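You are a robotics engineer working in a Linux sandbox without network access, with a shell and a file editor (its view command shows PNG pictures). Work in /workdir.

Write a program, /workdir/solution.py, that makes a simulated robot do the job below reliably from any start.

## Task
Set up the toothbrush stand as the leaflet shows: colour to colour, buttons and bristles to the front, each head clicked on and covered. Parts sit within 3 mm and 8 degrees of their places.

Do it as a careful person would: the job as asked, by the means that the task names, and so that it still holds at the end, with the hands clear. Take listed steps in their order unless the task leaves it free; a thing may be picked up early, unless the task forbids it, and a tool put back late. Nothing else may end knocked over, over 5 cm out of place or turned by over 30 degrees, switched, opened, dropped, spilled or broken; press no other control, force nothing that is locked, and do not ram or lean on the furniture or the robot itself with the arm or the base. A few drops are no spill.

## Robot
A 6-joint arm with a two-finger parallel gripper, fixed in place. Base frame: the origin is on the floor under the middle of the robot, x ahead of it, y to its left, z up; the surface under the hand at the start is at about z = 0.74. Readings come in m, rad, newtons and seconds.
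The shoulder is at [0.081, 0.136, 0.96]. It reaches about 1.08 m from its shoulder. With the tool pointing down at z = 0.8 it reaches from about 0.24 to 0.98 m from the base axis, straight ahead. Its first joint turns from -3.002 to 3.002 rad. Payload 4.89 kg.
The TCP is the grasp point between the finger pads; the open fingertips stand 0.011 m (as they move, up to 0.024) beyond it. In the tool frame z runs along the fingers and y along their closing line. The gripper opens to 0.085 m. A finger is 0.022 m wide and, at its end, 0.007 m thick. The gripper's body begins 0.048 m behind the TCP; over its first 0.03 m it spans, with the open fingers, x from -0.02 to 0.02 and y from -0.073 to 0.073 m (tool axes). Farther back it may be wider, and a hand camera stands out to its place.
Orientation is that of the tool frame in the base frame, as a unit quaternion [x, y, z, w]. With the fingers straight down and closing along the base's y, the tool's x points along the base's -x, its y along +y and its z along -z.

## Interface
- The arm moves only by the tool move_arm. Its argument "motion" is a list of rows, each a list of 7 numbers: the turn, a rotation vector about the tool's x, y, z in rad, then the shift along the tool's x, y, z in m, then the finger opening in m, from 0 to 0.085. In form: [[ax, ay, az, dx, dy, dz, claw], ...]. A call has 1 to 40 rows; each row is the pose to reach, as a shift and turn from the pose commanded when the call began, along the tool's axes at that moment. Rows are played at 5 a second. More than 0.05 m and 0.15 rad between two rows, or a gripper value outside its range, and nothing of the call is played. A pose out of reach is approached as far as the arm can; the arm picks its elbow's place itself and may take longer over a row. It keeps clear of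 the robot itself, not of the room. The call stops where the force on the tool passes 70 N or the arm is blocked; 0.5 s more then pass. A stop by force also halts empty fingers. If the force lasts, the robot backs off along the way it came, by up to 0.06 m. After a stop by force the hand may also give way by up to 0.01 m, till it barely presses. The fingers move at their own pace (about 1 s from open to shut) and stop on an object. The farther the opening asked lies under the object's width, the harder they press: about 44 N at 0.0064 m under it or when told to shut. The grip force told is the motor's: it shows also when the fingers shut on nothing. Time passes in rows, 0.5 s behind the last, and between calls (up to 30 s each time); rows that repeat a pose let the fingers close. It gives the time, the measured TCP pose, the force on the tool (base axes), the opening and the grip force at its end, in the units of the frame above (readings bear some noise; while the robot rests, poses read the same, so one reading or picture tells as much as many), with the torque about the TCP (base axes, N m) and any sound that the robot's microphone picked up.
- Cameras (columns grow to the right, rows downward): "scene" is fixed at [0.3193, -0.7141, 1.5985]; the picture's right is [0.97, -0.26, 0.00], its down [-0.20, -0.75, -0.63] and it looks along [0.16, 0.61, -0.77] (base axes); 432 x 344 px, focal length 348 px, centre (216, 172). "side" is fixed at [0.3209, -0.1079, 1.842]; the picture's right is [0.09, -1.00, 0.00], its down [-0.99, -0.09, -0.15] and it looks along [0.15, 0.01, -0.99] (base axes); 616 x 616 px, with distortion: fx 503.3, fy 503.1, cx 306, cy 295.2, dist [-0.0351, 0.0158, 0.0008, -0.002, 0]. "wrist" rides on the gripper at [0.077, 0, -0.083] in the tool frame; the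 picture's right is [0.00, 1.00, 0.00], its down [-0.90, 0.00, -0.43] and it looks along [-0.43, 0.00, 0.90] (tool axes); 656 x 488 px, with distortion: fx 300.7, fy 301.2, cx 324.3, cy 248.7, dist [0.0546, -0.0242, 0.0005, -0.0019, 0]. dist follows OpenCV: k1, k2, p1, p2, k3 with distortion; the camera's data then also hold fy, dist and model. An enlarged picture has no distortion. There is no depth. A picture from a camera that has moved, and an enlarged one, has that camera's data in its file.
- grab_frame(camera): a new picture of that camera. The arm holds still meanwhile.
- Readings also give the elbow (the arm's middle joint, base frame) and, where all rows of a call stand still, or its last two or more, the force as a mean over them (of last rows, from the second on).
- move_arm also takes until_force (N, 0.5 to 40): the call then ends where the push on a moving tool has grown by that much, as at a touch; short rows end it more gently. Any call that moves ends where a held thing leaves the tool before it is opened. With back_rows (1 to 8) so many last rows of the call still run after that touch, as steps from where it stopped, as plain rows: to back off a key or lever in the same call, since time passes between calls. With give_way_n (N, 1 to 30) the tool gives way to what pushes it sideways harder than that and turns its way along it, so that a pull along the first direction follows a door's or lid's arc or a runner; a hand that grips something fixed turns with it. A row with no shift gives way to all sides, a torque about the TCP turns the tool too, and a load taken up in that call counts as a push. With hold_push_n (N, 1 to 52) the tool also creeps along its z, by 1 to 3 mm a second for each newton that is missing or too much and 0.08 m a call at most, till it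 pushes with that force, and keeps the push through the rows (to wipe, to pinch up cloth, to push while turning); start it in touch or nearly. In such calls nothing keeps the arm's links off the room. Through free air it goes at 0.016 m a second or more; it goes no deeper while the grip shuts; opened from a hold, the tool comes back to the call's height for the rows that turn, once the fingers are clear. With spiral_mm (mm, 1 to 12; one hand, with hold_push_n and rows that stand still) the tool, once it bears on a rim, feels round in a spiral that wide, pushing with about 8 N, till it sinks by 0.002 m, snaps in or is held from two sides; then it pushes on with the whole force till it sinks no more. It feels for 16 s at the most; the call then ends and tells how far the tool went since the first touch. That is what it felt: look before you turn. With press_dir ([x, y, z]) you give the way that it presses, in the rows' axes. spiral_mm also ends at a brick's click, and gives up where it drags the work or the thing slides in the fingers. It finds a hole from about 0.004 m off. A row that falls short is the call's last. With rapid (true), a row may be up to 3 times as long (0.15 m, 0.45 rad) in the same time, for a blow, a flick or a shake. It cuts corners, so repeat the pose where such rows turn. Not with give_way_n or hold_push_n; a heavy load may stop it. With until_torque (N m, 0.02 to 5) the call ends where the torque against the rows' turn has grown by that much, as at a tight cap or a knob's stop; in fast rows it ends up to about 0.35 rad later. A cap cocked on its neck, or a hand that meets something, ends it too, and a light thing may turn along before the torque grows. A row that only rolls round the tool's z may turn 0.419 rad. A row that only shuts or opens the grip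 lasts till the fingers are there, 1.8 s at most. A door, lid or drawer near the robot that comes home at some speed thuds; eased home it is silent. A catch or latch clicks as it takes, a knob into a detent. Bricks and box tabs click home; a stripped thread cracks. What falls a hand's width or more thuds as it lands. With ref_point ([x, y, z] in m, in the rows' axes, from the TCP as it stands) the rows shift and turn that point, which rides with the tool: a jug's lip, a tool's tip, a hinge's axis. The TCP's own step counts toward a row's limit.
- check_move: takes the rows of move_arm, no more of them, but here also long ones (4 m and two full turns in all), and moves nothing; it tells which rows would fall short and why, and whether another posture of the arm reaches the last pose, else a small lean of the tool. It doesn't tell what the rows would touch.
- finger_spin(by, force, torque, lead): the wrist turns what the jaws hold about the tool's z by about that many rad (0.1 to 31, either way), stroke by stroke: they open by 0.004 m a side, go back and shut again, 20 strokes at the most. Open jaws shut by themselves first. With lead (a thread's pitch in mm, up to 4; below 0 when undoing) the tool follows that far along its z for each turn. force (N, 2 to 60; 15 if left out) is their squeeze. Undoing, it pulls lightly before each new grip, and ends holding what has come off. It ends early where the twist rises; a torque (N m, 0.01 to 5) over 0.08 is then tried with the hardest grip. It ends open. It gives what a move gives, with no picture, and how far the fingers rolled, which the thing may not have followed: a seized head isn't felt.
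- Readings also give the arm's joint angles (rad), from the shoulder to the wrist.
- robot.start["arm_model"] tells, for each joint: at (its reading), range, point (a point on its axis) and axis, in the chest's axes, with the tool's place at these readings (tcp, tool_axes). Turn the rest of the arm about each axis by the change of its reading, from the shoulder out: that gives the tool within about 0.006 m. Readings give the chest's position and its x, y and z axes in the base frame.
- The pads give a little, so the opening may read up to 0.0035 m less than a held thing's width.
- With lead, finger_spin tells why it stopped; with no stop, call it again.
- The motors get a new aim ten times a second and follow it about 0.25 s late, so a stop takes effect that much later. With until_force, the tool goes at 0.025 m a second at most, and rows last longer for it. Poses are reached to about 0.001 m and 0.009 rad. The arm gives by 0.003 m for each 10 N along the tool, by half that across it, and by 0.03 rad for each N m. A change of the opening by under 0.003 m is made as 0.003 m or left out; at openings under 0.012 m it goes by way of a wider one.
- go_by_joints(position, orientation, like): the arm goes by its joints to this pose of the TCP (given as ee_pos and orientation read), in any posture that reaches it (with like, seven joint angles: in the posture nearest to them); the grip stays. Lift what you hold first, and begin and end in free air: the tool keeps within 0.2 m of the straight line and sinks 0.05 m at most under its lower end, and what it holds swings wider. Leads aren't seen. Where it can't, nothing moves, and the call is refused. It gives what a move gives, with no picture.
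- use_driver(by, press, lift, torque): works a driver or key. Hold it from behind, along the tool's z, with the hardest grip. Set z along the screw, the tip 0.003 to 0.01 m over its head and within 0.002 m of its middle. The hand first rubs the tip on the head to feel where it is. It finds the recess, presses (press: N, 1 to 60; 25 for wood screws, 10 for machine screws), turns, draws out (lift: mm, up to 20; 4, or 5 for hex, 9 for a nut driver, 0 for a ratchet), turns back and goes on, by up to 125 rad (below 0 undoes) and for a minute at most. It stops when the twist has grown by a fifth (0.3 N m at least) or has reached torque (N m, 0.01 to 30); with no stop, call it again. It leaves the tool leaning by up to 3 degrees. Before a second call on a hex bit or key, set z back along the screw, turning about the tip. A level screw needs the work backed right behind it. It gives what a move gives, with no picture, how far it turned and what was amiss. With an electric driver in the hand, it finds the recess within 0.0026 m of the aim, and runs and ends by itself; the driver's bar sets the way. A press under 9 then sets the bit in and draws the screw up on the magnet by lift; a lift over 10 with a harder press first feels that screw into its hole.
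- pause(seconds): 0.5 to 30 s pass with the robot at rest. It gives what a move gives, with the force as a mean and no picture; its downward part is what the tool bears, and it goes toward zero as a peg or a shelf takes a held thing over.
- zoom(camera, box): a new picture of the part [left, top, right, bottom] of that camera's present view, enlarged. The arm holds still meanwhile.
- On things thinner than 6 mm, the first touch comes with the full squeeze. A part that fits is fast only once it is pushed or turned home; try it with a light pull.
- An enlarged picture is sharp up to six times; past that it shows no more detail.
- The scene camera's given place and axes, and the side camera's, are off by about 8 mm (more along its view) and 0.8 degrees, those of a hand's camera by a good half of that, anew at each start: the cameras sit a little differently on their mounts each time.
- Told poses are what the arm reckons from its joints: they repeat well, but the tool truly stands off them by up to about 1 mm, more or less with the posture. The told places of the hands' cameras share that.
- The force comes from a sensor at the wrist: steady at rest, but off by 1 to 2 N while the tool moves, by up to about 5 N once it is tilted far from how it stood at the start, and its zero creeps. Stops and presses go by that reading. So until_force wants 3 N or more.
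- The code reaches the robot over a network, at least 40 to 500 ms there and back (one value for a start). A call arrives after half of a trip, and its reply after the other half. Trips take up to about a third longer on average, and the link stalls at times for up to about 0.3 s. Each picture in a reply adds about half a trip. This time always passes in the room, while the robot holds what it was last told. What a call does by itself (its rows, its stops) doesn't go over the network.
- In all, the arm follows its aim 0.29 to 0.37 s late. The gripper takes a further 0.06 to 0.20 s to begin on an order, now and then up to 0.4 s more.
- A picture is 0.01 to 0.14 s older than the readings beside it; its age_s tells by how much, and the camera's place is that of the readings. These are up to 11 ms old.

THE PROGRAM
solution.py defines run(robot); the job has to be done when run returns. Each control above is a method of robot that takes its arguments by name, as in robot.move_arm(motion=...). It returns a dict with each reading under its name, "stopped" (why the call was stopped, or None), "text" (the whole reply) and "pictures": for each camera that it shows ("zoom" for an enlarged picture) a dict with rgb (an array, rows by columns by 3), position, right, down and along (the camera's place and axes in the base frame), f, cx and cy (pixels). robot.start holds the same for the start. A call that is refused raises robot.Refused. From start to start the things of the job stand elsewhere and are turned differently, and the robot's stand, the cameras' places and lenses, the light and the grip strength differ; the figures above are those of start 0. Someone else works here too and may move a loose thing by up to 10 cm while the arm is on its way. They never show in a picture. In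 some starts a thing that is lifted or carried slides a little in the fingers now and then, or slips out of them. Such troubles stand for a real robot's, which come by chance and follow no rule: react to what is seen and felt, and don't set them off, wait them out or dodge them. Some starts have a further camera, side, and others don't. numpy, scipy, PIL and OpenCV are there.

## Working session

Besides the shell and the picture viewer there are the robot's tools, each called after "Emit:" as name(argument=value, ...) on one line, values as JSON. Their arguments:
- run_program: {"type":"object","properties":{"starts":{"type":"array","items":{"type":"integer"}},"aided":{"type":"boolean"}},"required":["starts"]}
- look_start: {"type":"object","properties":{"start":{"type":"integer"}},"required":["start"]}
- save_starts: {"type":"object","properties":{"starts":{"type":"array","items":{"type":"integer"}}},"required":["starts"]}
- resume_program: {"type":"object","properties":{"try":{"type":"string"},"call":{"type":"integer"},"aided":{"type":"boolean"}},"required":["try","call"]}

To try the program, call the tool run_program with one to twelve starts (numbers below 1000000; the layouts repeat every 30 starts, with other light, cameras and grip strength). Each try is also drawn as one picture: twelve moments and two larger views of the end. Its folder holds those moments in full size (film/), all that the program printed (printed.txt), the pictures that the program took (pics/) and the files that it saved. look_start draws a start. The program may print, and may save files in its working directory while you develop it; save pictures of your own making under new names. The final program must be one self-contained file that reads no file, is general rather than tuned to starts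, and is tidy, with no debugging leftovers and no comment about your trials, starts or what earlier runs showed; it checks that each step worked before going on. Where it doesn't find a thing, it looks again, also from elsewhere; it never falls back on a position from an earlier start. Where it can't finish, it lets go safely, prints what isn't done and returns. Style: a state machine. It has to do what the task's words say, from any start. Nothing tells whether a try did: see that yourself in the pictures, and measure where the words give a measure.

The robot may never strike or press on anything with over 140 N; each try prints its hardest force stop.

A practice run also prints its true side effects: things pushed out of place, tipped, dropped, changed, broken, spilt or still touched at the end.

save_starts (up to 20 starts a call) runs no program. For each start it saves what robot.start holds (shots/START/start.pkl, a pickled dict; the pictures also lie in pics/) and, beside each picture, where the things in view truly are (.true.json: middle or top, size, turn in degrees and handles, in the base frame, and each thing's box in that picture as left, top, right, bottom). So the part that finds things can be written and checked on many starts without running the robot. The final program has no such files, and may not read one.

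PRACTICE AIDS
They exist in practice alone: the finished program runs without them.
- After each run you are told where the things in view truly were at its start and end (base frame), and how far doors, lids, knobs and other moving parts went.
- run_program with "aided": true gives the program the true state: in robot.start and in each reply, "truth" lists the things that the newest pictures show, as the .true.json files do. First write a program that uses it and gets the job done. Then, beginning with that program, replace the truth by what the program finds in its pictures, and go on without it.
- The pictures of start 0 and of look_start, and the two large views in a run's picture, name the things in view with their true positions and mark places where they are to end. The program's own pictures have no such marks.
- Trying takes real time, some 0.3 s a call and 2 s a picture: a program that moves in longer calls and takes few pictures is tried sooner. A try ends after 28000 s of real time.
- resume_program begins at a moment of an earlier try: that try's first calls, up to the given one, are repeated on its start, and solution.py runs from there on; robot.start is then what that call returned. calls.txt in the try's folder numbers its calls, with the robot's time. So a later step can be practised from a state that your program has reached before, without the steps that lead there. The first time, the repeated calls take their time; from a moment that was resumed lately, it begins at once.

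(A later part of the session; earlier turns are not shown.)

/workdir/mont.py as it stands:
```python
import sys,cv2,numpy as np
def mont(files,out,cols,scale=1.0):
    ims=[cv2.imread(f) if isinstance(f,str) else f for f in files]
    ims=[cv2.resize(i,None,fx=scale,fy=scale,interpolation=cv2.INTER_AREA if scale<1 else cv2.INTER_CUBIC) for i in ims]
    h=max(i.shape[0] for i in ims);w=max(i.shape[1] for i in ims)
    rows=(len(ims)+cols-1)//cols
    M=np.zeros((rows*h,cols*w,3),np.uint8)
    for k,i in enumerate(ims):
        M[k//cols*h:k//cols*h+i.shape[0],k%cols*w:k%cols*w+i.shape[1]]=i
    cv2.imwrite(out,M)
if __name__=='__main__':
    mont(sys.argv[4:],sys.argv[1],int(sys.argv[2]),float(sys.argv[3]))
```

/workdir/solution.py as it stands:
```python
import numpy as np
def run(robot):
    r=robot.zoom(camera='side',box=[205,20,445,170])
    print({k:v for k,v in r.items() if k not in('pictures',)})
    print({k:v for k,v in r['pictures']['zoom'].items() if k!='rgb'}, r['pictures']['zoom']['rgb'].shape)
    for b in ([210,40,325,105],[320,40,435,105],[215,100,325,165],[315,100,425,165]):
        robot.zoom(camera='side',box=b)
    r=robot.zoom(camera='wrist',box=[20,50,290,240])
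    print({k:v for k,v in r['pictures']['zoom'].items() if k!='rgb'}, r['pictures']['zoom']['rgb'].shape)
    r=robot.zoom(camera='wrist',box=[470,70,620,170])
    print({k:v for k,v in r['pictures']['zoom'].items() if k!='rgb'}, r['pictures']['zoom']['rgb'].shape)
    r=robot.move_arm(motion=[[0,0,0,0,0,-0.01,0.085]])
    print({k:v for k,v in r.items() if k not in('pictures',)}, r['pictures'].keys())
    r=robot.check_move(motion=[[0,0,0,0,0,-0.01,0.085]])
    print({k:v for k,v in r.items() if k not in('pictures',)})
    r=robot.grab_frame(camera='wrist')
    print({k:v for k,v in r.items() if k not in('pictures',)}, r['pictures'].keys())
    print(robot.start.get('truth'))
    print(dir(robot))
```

View /workdir/runs/002_start1/pics/000_side.png

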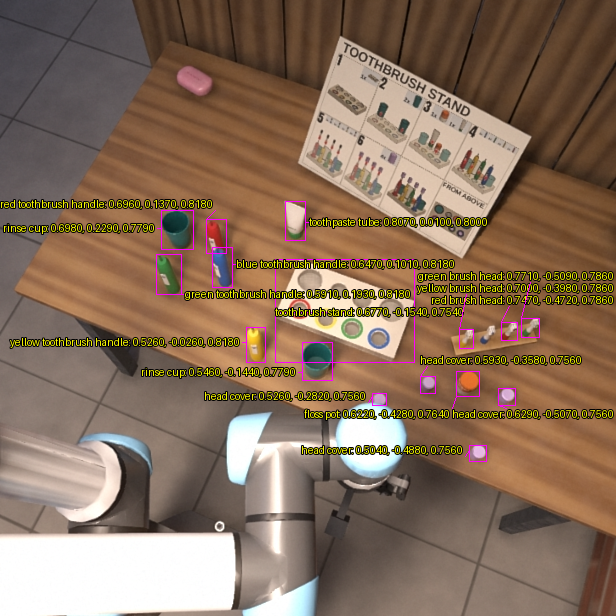

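```bash
cd /workdir; ls runs/003_start0 runs/003_start0/pics; cut -c1-1500 runs/003_start0/printed.txt | head -12; cat runs/003_start0/calls.txt
```

```text
runs/003_start0:
calls.txt
film
film.png
pics
printed.txt
solution.py

runs/003_start0/pics:
000_scene.json
000_scene.png
000_side.json
000_side.png
000_wrist.json
000_wrist.png
001_zoom.json
001_zoom.png
002_zoom.json
002_zoom.png
003_zoom.json
003_zoom.png
004_zoom.json
004_zoom.png
005_zoom.json
005_zoom.png
006_zoom.json
006_zoom.png
007_zoom.json
007_zoom.png
010_wrist.json
010_wrist.png
{'stopped': None, 'text': '2.54 times; it has an f, cx and cy of its own', '2.54 times; it has an f, cx and cy of its own': '', 'truth': [{'name': 'toothbrush stand', 'centre': [0.543, -0.132, 0.754], 'size': [0.25, 0.13, 0.028], 'yaw': -102.0, 'tilt': 0, 'foot_top_z': [0.74, 0.768]}, {'name': 'red toothbrush handle', 'centre': [0.398, 0.15, 0.818], 'size': [0.028, 0.028, 0.157], 'yaw': -45.0, 'tilt': 0, 'foot_top_z': [0.74, 0.897]}, {'name': 'head cover', 'centre': [0.389, -0.216, 0.756], 'size': [0.025, 0.025, 0.033], 'yaw': -54.0, 'tilt': 0, 'foot_top_z': [0.74, 0.773]}, {'name': 'yellow toothbrush handle', 'centre': [0.404, -0.028, 0.818], 'size': [0.028, 0.028, 0.157], 'yaw': -137.0, 'tilt': 0, 'foot_top_z': [0.74, 0.897]}, {'name': 'head cover', 'centre': [0.512, -0.392, 0.756], 'size': [0.025, 0.025, 0.033], 'yaw': -89.0, 'tilt': 0, 'foot_top_z': [0.74, 0.773]}, {'name': 'green toothbrush handle', 'centre': [0.496, 0.261, 0.818], 'size': [0.028, 0.028, 0.157], 'yaw': -67.0, 'tilt': 0, 'foot_top_z': [0.74, 0.897]}, {'name': 'head cover', 'centre': [0.44, -0.311, 0.756], 'size': [0.025, 0.025, 0.033], 'yaw': -91.0, 'tilt': 0, 'foot_top_z': [0.74, 0.773]}, {'name': 'blue toothbrush handle', 'centre': [0.493, 0.052, 0.818],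 'size': [0.028, 0.028, 0.157], 'yaw': -107.0, 'tilt': 0, 'foot_top_z': [0.74, 0.897]}, {'name': 'head cover', 'centre': [0.347, -0.439, 0.756], 'size': [0.025, 0.025, 0.033], 'yaw': -84.0, 'tilt': 0, 'foot_top_z': [0.74, 0.773]}, {'name': 'rinse cup', '
{'position': array([ 0.3209, -0.1079,  1.842 ]), 'right': array([ 0.0875, -0.9962,  0.    ]), 'down': array([-0.9854, -0.0865, -0.1465]), 'along': array([ 0.1459,  0.0128, -0.9892]), 'f': 1276.1, 'cx': 257.9, 'cy': 821.1, 'age_s': 0.111} (616, 616, 3)
{'position': array([0.4829, 0.0575, 1.1362]), 'right': array([ 1.e-03,  1.e+00, -5.e-04]), 'down': array([ 9.024e-01, -7.000e-04,  4.308e-01]), 'along': array([ 4.308e-01, -9.000e-04, -9.024e-01]), 'f': 757.2, 'cx': 740.1, 'cy': 500.3, 'age_s': 0.044} (489, 656, 3)
{'position': array([0.4829, 0.0574, 1.1362]), 'right': array([ 1.e-03,  1.e+00, -5.e-04]), 'down': array([ 9.024e-01, -7.000e-04,  4.308e-01]), 'along': array([ 4.308e-01, -9.000e-04, -9.024e-01]), 'f': 1353.2, 'cx': -643.6, 'cy': 810.1, 'age_s': 0.03} (489, 656, 3)
{'stopped': None, 'text': "clock: 1.8\nee_pos: [0.5592, 0.0583, 1.0634]\norientation: [0.0, 1.0, 0.0, 0.0]\nforce: [-0.1, 0.1, -0.2]\nft_torque: [-0.03, -0.02, -0.01]\ngrip_width: 0.0851\ngripper_force: 0.0\njoint angles: [-0.154, 0.002, 0.0, 1.773, 1.775, 1.571, -0.154]\nelbow: [0.0621, 0.007, 1.3849]\njoints allow a turn about the tool's z of: [3.142, -2.793]\nchest position: [-0.0, -0.0, 0.96]\nchest axes: [[1.0, 0.0, 0.0], [0.0, 1.0, 0.0], [0.0, 0.0, 1.0]]", 'clock': 1.8, 'ee_pos': [0.5592, 0.0583, 1.0634], 'orientation': [0.0, 1.0, 0.0, 0.0], 'force': [-0.1, 0.1, -0.2], 'ft_torque': [-0.03, -0.02, -0.01], 'grip_width': 0.0851, 'gripper_force': 0.0, 'joint angles': [-0.154, 0.002, 0.0, 1.773, 1.775, 1.571, -0.154], 'elbow': [0.0621, 0.007, 1.3849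], "joints allow a turn about the tool's z of": [3.142, -2.793], 'chest position': [-0.0, -0.0, 0.96], 'chest axes': [[1.0, 0.0, 0.0], [0.0, 1.0, 0.0], [0.0, 0.0, 1.0]], 'truth': [{'name': 'toothbrush stand', 'centre': [0.543, -0.132, 0.754], 'size': [0.25, 0.13, 0.028], 'yaw': -102.0, 'tilt': 0, 'foot_top_z': [0.74, 0.768]}, {'name': 'red toothbrush handle', 'centre': [0.398, 0.15, 0.818], 'size': [0.028, 0.028, 0.157], 'yaw': -45.0, 'tilt': 0, 'foot_top_z': [0.74, 0.897]}, {'name': 'head cover', 'centre': [0.389, -0.216, 0.756], 'size': [0.025, 0.025, 0.033], 'yaw': -54.0, 'tilt': 0, 'foot_top_z': [0.74, 0.773]}, {'name': 'yellow toothbrush handle', 'centre': [0.404, -0.028, 0.818], 'size': [0.028, 0.028, 0.157], 'yaw': -137.0, 
{'stopped': None, 'text': 'every row is in reach', 'every row is in reach': '', 'truth': [{'name': 'toothbrush stand', 'centre': [0.543, -0.132, 0.754], 'size': [0.25, 0.13, 0.028], 'yaw': -102.0, 'tilt': 0, 'foot_top_z': [0.74, 0.768]}, {'name': 'red toothbrush handle', 'centre': [0.398, 0.15, 0.818], 'size': [0.028, 0.028, 0.157], 'yaw': -45.0, 'tilt': 0, 'foot_top_z': [0.74, 0.897]}, {'name': 'head cover', 'centre': [0.389, -0.216, 0.756], 'size': [0.025, 0.025, 0.033], 'yaw': -54.0, 'tilt': 0, 'foot_top_z': [0.74, 0.773]}, {'name': 'yellow toothbrush handle', 'centre': [0.404, -0.028, 0.818], 'size': [0.028, 0.028, 0.157], 'yaw': -137.0, 'tilt': 0, 'foot_top_z': [0.74, 0.897]}, {'name': 'head cover', 'centre': [0.512, -0.392, 0.756], 'size': [0.025, 0.025, 0.033], 'yaw': -89.0, 'tilt': 0, 'foot_top_z': [0.74, 0.773]}, {'name': 'green toothbrush handle', 'centre': [0.496, 0.261, 0.818], 'size': [0.028, 0.028, 0.157], 'yaw': -67.0, 'tilt': 0, 'foot_top_z': [0.74, 0.897]}, {'name': 'head cover', 'centre': [0.44, -0.311, 0.756], 'size': [0.025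, 0.025, 0.033], 'yaw': -91.0, 'tilt': 0, 'foot_top_z': [0.74, 0.773]}, {'name': 'blue toothbrush handle', 'centre': [0.493, 0.052, 0.818], 'size': [0.028, 0.028, 0.157], 'yaw': -107.0, 'tilt': 0, 'foot_top_z': [0.74, 0.897]}, {'name': 'head cover', 'centre': [0.347, -0.439, 0.756], 'size': [0.025, 0.025, 0.033], 'yaw': -84.0, 'tilt': 0, 'foot_top_z': [0.74, 0.773]}, {'name': 'rinse cup', 'centre': [0.396, 0.28, 0.779], 'size': [0.056, 0
{'stopped': None, 'text': 'taken', 'taken': '', 'truth': [{'name': 'toothbrush stand', 'centre': [0.543, -0.132, 0.754], 'size': [0.25, 0.13, 0.028], 'yaw': -102.0, 'tilt': 0, 'foot_top_z': [0.74, 0.768]}, {'name': 'red toothbrush handle', 'centre': [0.398, 0.15, 0.818], 'size': [0.028, 0.028, 0.157], 'yaw': -45.0, 'tilt': 0, 'foot_top_z': [0.74, 0.897]}, {'name': 'head cover', 'centre': [0.389, -0.216, 0.756], 'size': [0.025, 0.025, 0.033], 'yaw': -54.0, 'tilt': 0, 'foot_top_z': [0.74, 0.773]}, {'name': 'yellow toothbrush handle', 'centre': [0.404, -0.028, 0.818], 'size': [0.028, 0.028, 0.157], 'yaw': -137.0, 'tilt': 0, 'foot_top_z': [0.74, 0.897]}, {'name': 'head cover', 'centre': [0.512, -0.392, 0.756], 'size': [0.025, 0.025, 0.033], 'yaw': -89.0, 'tilt': 0, 'foot_top_z': [0.74, 0.773]}, {'name': 'green toothbrush handle', 'centre': [0.496, 0.261, 0.818], 'size': [0.028, 0.028, 0.157], 'yaw': -67.0, 'tilt': 0, 'foot_top_z': [0.74, 0.897]}, {'name': 'head cover', 'centre': [0.44, -0.311, 0.756], 'size': [0.025, 0.025, 0.033], 'yaw': -91.0, 'tilt': 0, 'foot_top_z': [0.74, 0.773]}, {'name': 'blue toothbrush handle', 'centre': [0.493, 0.052, 0.818], 'size': [0.028, 0.028, 0.157], 'yaw': -107.0, 'tilt': 0, 'foot_top_z': [0.74, 0.897]}, {'name': 'head cover', 'centre': [0.347, -0.439, 0.756], 'size': [0.025, 0.025, 0.033], 'yaw': -84.0, 'tilt':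 0, 'foot_top_z': [0.74, 0.773]}, {'name': 'rinse cup', 'centre': [0.396, 0.28, 0.779], 'size': [0.056, 0.055, 0.078], 'yaw': -42.0, 'til
[{'name': 'toothbrush stand', 'centre': [0.543, -0.132, 0.754], 'size': [0.25, 0.13, 0.028], 'yaw': -102.0, 'tilt': 0, 'foot_top_z': [0.74, 0.768]}, {'name': 'red toothbrush handle', 'centre': [0.398, 0.15, 0.818], 'size': [0.028, 0.028, 0.157], 'yaw': -45.0, 'tilt': 0, 'foot_top_z': [0.74, 0.897]}, {'name': 'head cover', 'centre': [0.389, -0.216, 0.756], 'size': [0.025, 0.025, 0.033], 'yaw': -54.0, 'tilt': 0, 'foot_top_z': [0.74, 0.773]}, {'name': 'yellow toothbrush handle', 'centre': [0.404, -0.028, 0.818], 'size': [0.028, 0.028, 0.157], 'yaw': -137.0, 'tilt': 0, 'foot_top_z': [0.74, 0.897]}, {'name': 'head cover', 'centre': [0.512, -0.392, 0.756], 'size': [0.025, 0.025, 0.033], 'yaw': -89.0, 'tilt': 0, 'foot_top_z': [0.74, 0.773]}, {'name': 'green toothbrush handle', 'centre': [0.496, 0.261, 0.818], 'size': [0.028, 0.028, 0.157], 'yaw': -67.0, 'tilt': 0, 'foot_top_z': [0.74, 0.897]}, {'name': 'head cover', 'centre': [0.44, -0.311, 0.756], 'size': [0.025, 0.025, 0.033], 'yaw': -91.0, 'tilt': 0, 'foot_top_z': [0.74, 0.773]}, {'name': 'blue toothbrush handle', 'centre': [0.493, 0.052, 0.818], 'size': [0.028, 0.028, 0.157], 'yaw': -107.0, 'tilt': 0, 'foot_top_z': [0.74, 0.897]}, {'name': 'head cover', 'centre': [0.347, -0.439, 0.756], 'size': [0.025, 0.025, 0.033], 'yaw': -84.0, 'tilt': 0, 'foot_top_z': [0.74, 0.773]}, {'name': 'rinse cup', 'centre': [0.396, 0.28, 0.779], 'size': [0.056, 0.055, 0.078], 'yaw': -42.0, 'tilt': 0, 'foot_top_z': [0.74, 0.818]}, {'name': 'toothpaste
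['Refused', '__class__', '__delattr__', '__dict__', '__dir__', '__doc__', '__eq__', '__firstlineno__', '__format__', '__ge__', '__getattr__', '__getattribute__', '__getstate__', '__gt__', '__hash__', '__init__', '__init_subclass__', '__le__', '__lt__', '__module__', '__ne__', '__new__', '__reduce__', '__reduce_ex__', '__repr__', '__setattr__', '__sizeof__', '__static_attributes__', '__str__', '__subclasshook__', '__weakref__', '_answer', '_n', 'start']
1 0.1 s zoom
2 0.2 s zoom
3 0.3 s zoom
4 0.4 s zoom
5 0.5 s zoom
6 0.6 s zoom
7 0.7 s zoom
8 1.8 s move_arm
9 1.8 s check_move
10 1.9 s grab_frame
```

```bash
cd /workdir; python3 mont.py /tmp/m.png 2 1.2 runs/003_start0/pics/00[2-7]_zoom.png
```

```text
(no output)
```

View /tmp/m.png

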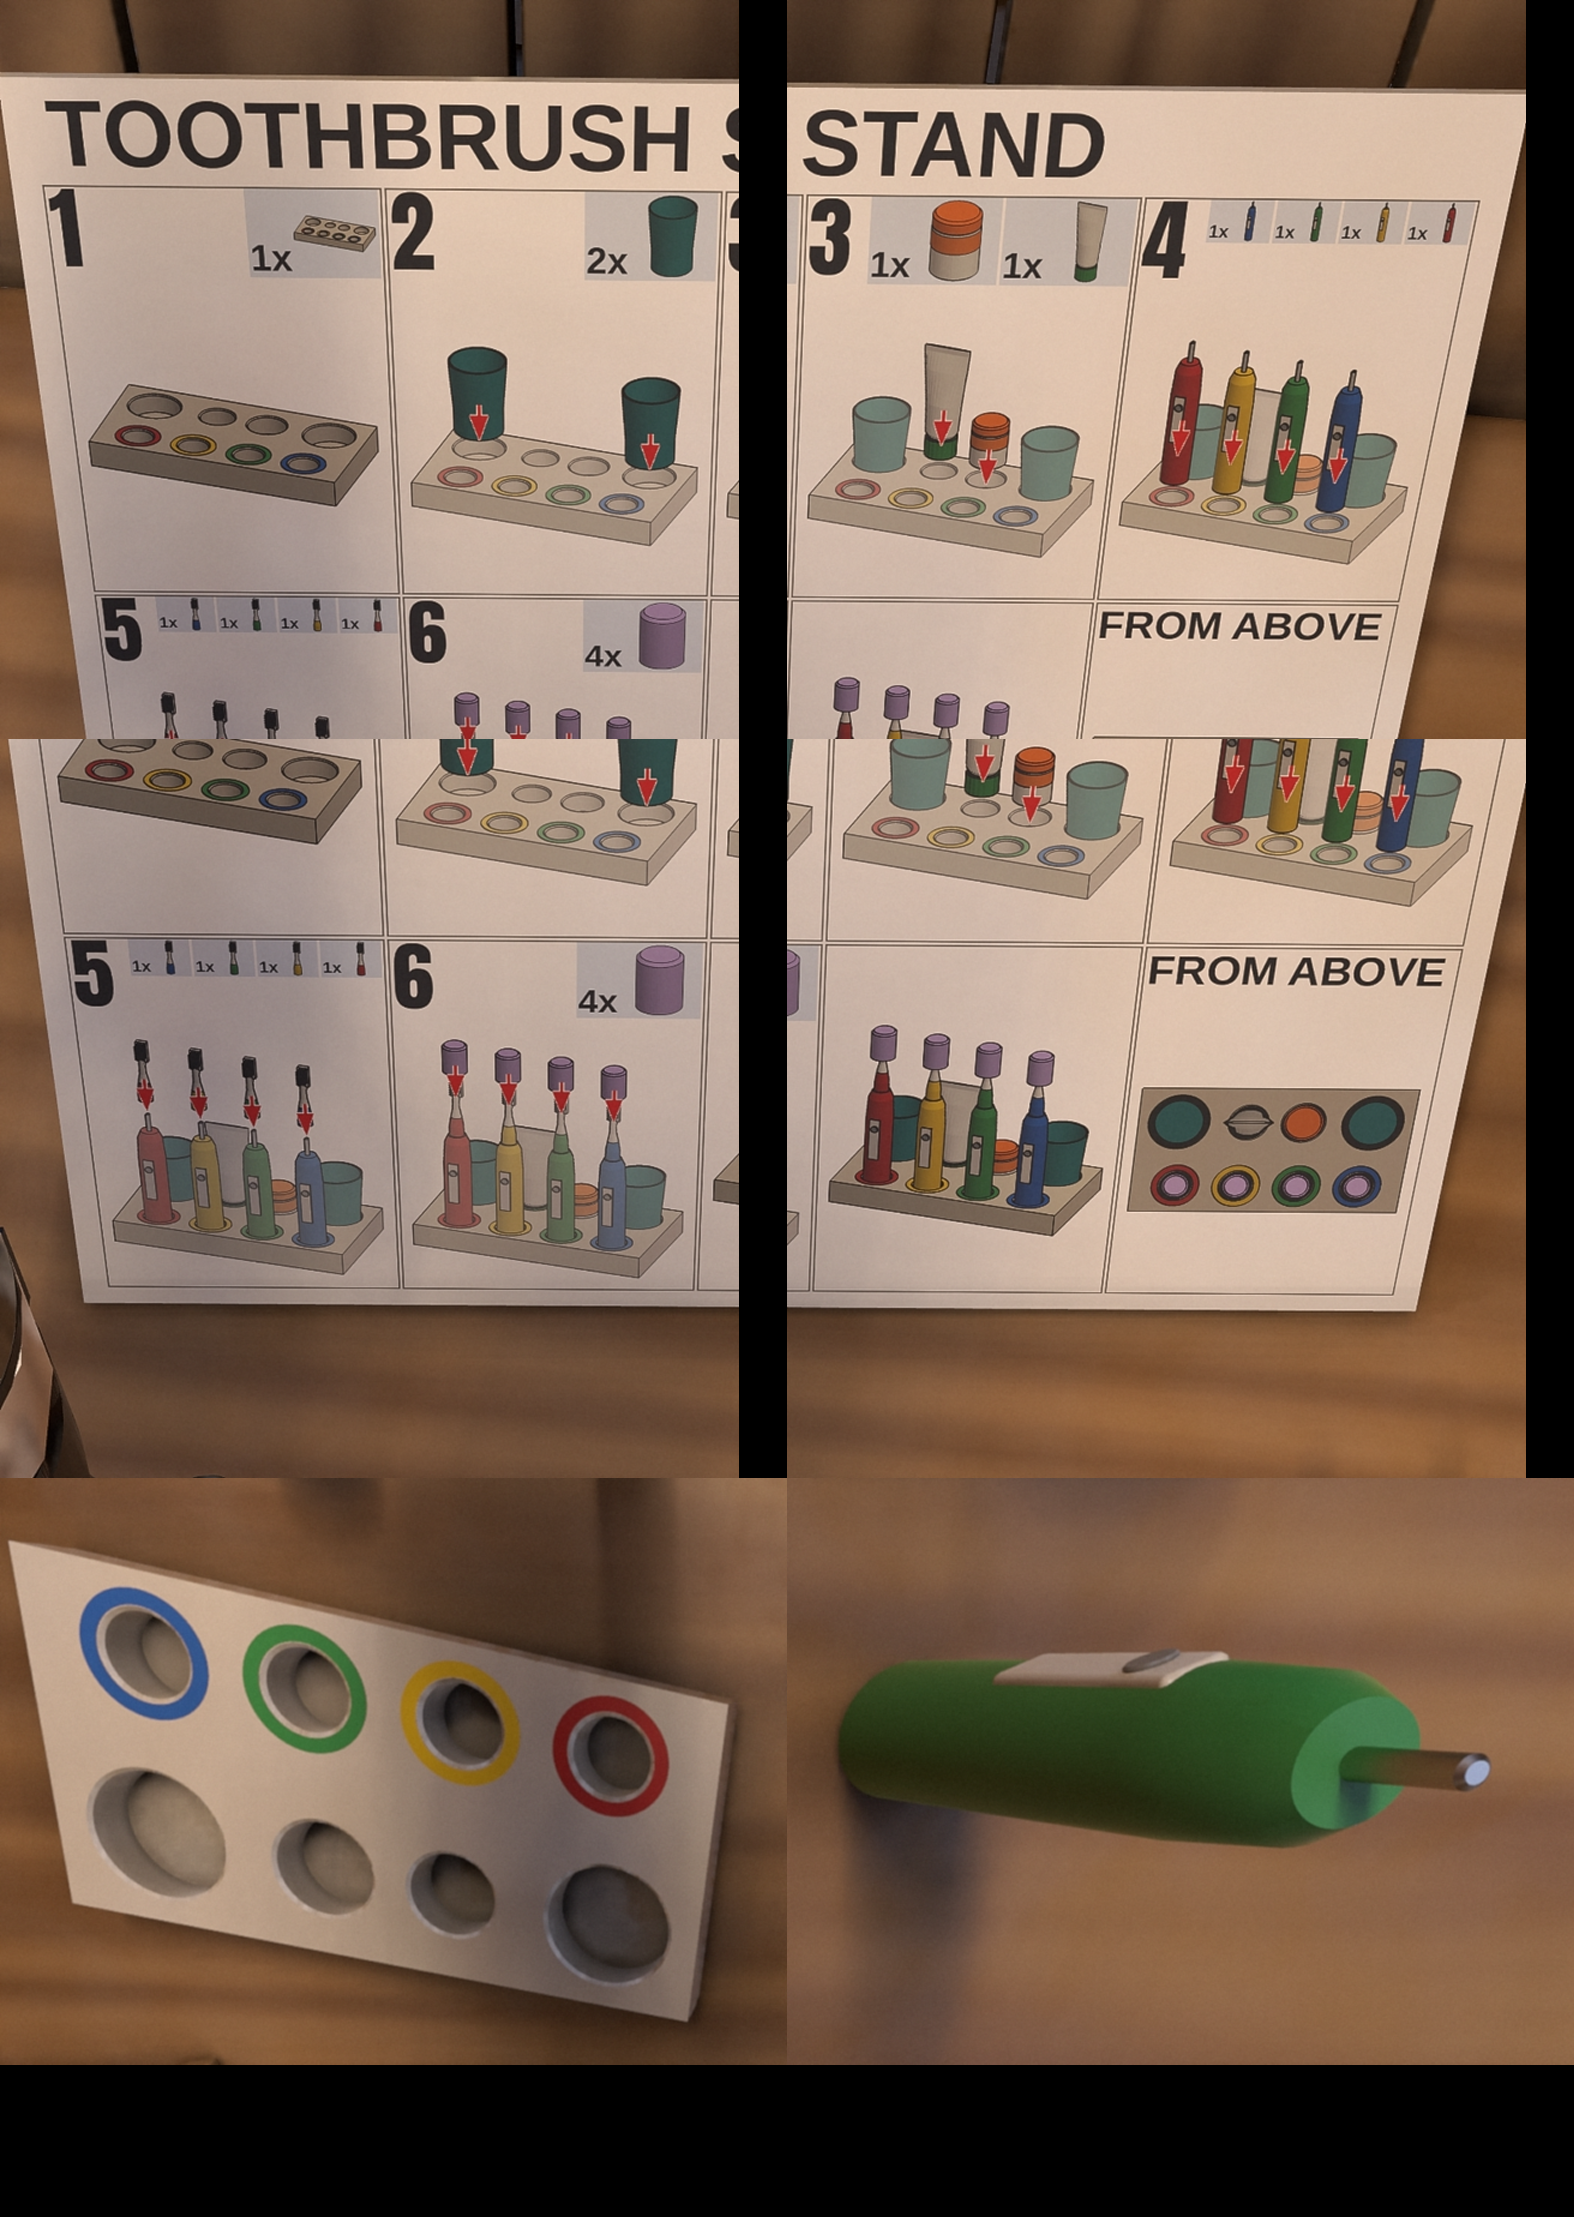

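```bash
cd /workdir; mkdir -p dev; cat > dev/base.py <<'E'
import numpy as np, cv2, json, pickle
from scipy.spatial.transform import Rotation as Rot
CAM=np.array([0.077,0,-0.083])
def tool_R(az,tilt=0.0):
    """az: heading the camera looks along; tilt: fingers lean forward"""
    R0=np.array([[-1,0,0],[0,1,0],[0,0,-1.]])
    return Rot.from_euler('z',az).as_matrix()@Rot.from_euler('y',-tilt).as_matrix()@R0
class A:
    def __init__(s,robot):
        s.r=robot; s.last=robot.start; s.w=0.085; s.sync(); s.log=[]
    def sync(s):
        s.p=np.array(s.last['ee_pos']); s.R=Rot.from_quat(s.last['orientation']).as_matrix()
    def go(s,p,R=None,w=None,step=0.04,rs=0.13,hold=0,**kw):
        R=s.R if R is None else R; w=s.w if w is None else w
        p=np.array(p,float)
        while True:
            d=s.R.T@(p-s.p); rv=Rot.from_matrix(s.R.T@R).as_rotvec()
            n=max(1,int(np.ceil(max(np.linalg.norm(d)/step,np.linalg.norm(rv)/rs))))
            m=min(n,40-hold)
            rows=[[*(rv*(i+1)/n),*(d*(i+1)/n),w] for i in range(m)]
            rows+= [rows[-1]]*hold
            s.last=s.r.move_arm(motion=[[float(x) for x in r] for r in rows],**kw); s.w=w
            if s.last['stopped']:
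                print('STOP',s.last['text']); s.sync(); return s.last
            s.p=s.p+s.R@d*m/n; s.R=s.R@Rot.from_rotvec(rv*m/n).as_matrix()
            if m==n: return s.last
    def view(s,t,az,tilt,dist,w=None):
        R=tool_R(az,tilt); al=R@np.array([-0.4307,0,0.9024])
        s.go(np.array(t)-al*dist-R@CAM,R,w)
    def pic(s,tag,box=None,cam='wrist'):
        r=s.r.grab_frame(camera=cam) if box is None else s.r.zoom(camera=cam,box=[int(b) for b in box])
        P=list(r['pictures'].values())[0]
        P=dict(P); P['tag']=tag; P['ee']=s.last['ee_pos']; P['q']=s.last['orientation']; P['cmd']=(s.p.copy(),s.R.copy()); P['w']=s.last['grip_width'];P['j']=s.last['joint angles']
        s.log.append(P); return P
    def zoomc(s,tag,k,u=324,v=249):
        return s.pic(tag,[u-328/k,v-244/k,u+328/k,v+244/k])
    def save(s):
        pickle.dump(s.log,open('log.pkl','wb'))
E
cat dev/base.py > solution.py; cat >> solution.py <<'E'
def run(robot):
    a=A(robot); d=np.radians
    S=[0.543,-0.132,0.768]
    for az,tl,ds in ((-12,0,0.30),(-12,-25,0.30),(78,0,0.3),(-102,0,0.3),(-12,20,0.36),(-150,-15,0.3),(-60,-20,0.33),(40,10,0.33)):
        a.view(S,d(az),d(tl),ds)
        print(az,tl,a.p.round(4),a.last['ee_pos'],np.round(Rot.from_matrix(a.R.T@Rot.from_quat(a.last['orientation']).as_matrix()).as_rotvec(),4),a.last['joint angles'])
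        a.pic('stand'); a.zoomc('standz',2)
    a.go([0.55,-0.3,1.05],tool_R(0))
    H=[0.698,-0.333,0.79]
    for az,tl,ds in ((11,0,0.22),(11,30,0.22),(-60,25,0.22)):
        a.view(H,d(az),d(tl),ds); a.pic('heads'); a.zoomc('headz',2.2); a.zoomc('headzz',5)
    a.go([0.55,-0.3,1.05],tool_R(0))
    for az,tl,ds in ((0,0,0.2),(0,25,0.22)):
        a.view([0.44,-0.311,0.76],d(az),d(tl),ds); a.pic('cover'); a.zoomc('coverz',5)
    a.view([0.404,-0.135,0.765],d(-60),d(25),0.3); a.zoomc('floss',6)
    a.view([0.51,-0.476,0.78],d(-60),d(25),0.25); a.zoomc('cup',4)
    a.go([0.55,0,1.1],tool_R(0))
    a.view([0.631,0.109,0.8],d(80),d(25),0.3); a.zoomc('tube',3)
    a.view([0.631,0.109,0.8],d(0),d(10),0.3); a.zoomc('tube',3)
    a.view([0.493,0.052,0.83],d(-17),d(25),0.25); a.zoomc('handle',2.5)
    a.go([0.55,-0.1,1.1],tool_R(0))
    for w in (0.085,0.05,0.03,0.0):
        a.go(a.p,w=w,hold=3); a.pic('fing')
    a.pic('side',cam='side'); a.pic('scene',cam='scene')
    a.save()
E
```

```text
(no output)
```

Emit:
run_program(starts=[0])

```text
start 0: the program ran to its end; ended at 72 s after 66 calls; force stops 0; side effects: none; picture: runs/004_start0/film.png
truly, at the start (base frame, m): toothbrush stand middle [0.543, -0.132, 0.754], turned -102.0 degrees; red toothbrush handle middle [0.398, 0.15, 0.818], turned -45.0 degrees; head cover middle [0.389, -0.216, 0.756], turned -54.0 degrees; yellow toothbrush handle middle [0.404, -0.028, 0.818], turned -137.0 degrees; head cover middle [0.512, -0.392, 0.756], turned -89.0 degrees; green toothbrush handle middle [0.496, 0.261, 0.818], turned -67.0 degrees; head cover middle [0.44, -0.311, 0.756], turned -91.0 degrees; blue toothbrush handle middle [0.493, 0.052, 0.818], turned -107.0 degrees; head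 cover middle [0.347, -0.439, 0.756], turned -84.0 degrees; rinse cup middle [0.396, 0.28, 0.779], turned -42.0 degrees; toothpaste tube middle [0.631, 0.109, 0.8], turned -4.0 degrees; floss pot middle [0.404, -0.135, 0.764], turned -158.0 degrees; rinse cup middle [0.51, -0.476, 0.779], turned 94.0 degrees; red brush head middle [0.702, -0.354, 0.786], turned -79.0 degrees; yellow brush head middle [0.685, -0.268, 0.786], turned -79.0 degrees; green brush head middle [0.71, -0.398, 0.786], turned -79.0 degrees
truly, at the end (base frame, m): toothbrush stand middle [0.543, -0.132, 0.754], turned -102.0 degrees; red toothbrush handle middle [0.398, 0.15, 0.818], turned -45.0 degrees; head cover middle [0.389, -0.216, 0.756], turned -54.0 degrees; yellow toothbrush handle middle [0.404, -0.028, 0.818], turned -137.0 degrees; head cover middle [0.512, -0.392, 0.756], turned -89.0 degrees; green toothbrush handle middle [0.496, 0.261, 0.818], turned -67.0 degrees; head cover middle [0.44, -0.311, 0.756], turned -91.0 degrees; blue toothbrush handle middle [0.493, 0.052, 0.818], turned -107.0 degrees; head cover middle [0.347, -0.439, 0.756], turned -84.0 degrees; rinse cup middle [0.396, 0.28, 0.779], turned -42.0 degrees; toothpaste tube middle [0.631, 0.109, 0.8], turned -4.0 degrees; floss pot middle [0.404, -0.135, 0.764], turned -158.0 degrees; rinse cup middle [0.51, -0.476, 0.779], turned 94.0 degrees; red brush head middle [0.702, -0.354, 0.786], turned -79.0 degrees; yellow brush head middle [0.685, -0.268, 0.786], turned -79.0 degrees; green brush head middle [0.71, -0.398, 0.786], turned -79.0 degrees
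-12 0 [ 0.4919 -0.1211  0.9557] [0.4918, -0.1216, 0.9556] [ 0.0004  0.004  -0.0012] [-0.576, -0.037, 0.0, 2.105, 2.065, 1.573, -0.368]
-12 -25 [ 0.5743 -0.1387  0.9602] [0.574, -0.1385, 0.9597] [ 0.0038  0.0011 -0.0013] [-0.466, 0.387, 0.0, 1.531, 1.494, 1.682, -0.234]
78 0 [ 0.5321 -0.1831  0.9557] [0.5319, -0.1834, 0.9559] [ 0.     -0.      0.0016] [-0.639, 0.101, 0.0, 1.96, 2.061, 1.573, -1.998]
-102 0 [ 0.5539 -0.0809  0.9557] [0.554, -0.0811, 0.9557] [ 0.     -0.      0.0031] [-0.433, 0.087, 0.0, 1.976, 2.063, 1.571, 1.349]
-12 20 [ 0.3903 -0.0996  0.9686] [0.3898, -0.0998, 0.9684] [-0.0002 -0.0026  0.0023] [-0.857, -0.585, 0.0, 2.538, 2.238, 1.361, -0.616]
-150 -15 [ 0.5446 -0.1311  0.9628] [0.5445, -0.1313, 0.9628] [-0.0016 -0.0006  0.0011] [-0.656, 0.005, 0.0, 2.096, 2.204, 1.332, 1.974]
-60 -20 [ 0.5491 -0.1426  0.9921] [0.5491, -0.1429, 0.992] [-0.0015 -0.0022 -0.0011] [-0.621, 0.211, 0.0, 1.682, 1.576, 1.428, 0.403]
40 10 [ 0.4653 -0.1972  0.9682] [0.4649, -0.1976, 0.968] [0.0011 0.0023 0.0019] [-0.853, -0.084, 0.0, 2.126, 2.046, 1.398, -1.55]
```

```bash
cd /workdir; ls runs/004_start0; python3 - <<'E'
import pickle,cv2
from mont import mont
L=pickle.load(open('runs/004_start0/log.pkl','rb'))
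print([(i,p['tag']) for i,p in enumerate(L)])
f=lambda ix:[L[i]['rgb'][...,::-1] for i in ix]
mont(f([17,18,20,21,23,24]),'/tmp/m.png',3,1)
mont(f([26,28,29,30,31,32,33]+[34,36]),'/tmp/m2.png',3,1)
E
```

```text
calls.txt
film
film.png
log.pkl
pics
printed.txt
solution.py
[(0, 'stand'), (1, 'standz'), (2, 'stand'), (3, 'standz'), (4, 'stand'), (5, 'standz'), (6, 'stand'), (7, 'standz'), (8, 'stand'), (9, 'standz'), (10, 'stand'), (11, 'standz'), (12, 'stand'), (13, 'standz'), (14, 'stand'), (15, 'standz'), (16, 'heads'), (17, 'headz'), (18, 'headzz'), (19, 'heads'), (20, 'headz'), (21, 'headzz'), (22, 'heads'), (23, 'headz'), (24, 'headzz'), (25, 'cover'), (26, 'coverz'), (27, 'cover'), (28, 'coverz'), (29, 'floss'), (30, 'cup'), (31, 'tube'), (32, 'tube'), (33, 'handle'), (34, 'fing'), (35, 'fing'), (36, 'fing'), (37, 'fing'), (38, 'side'), (39, 'scene')]
```

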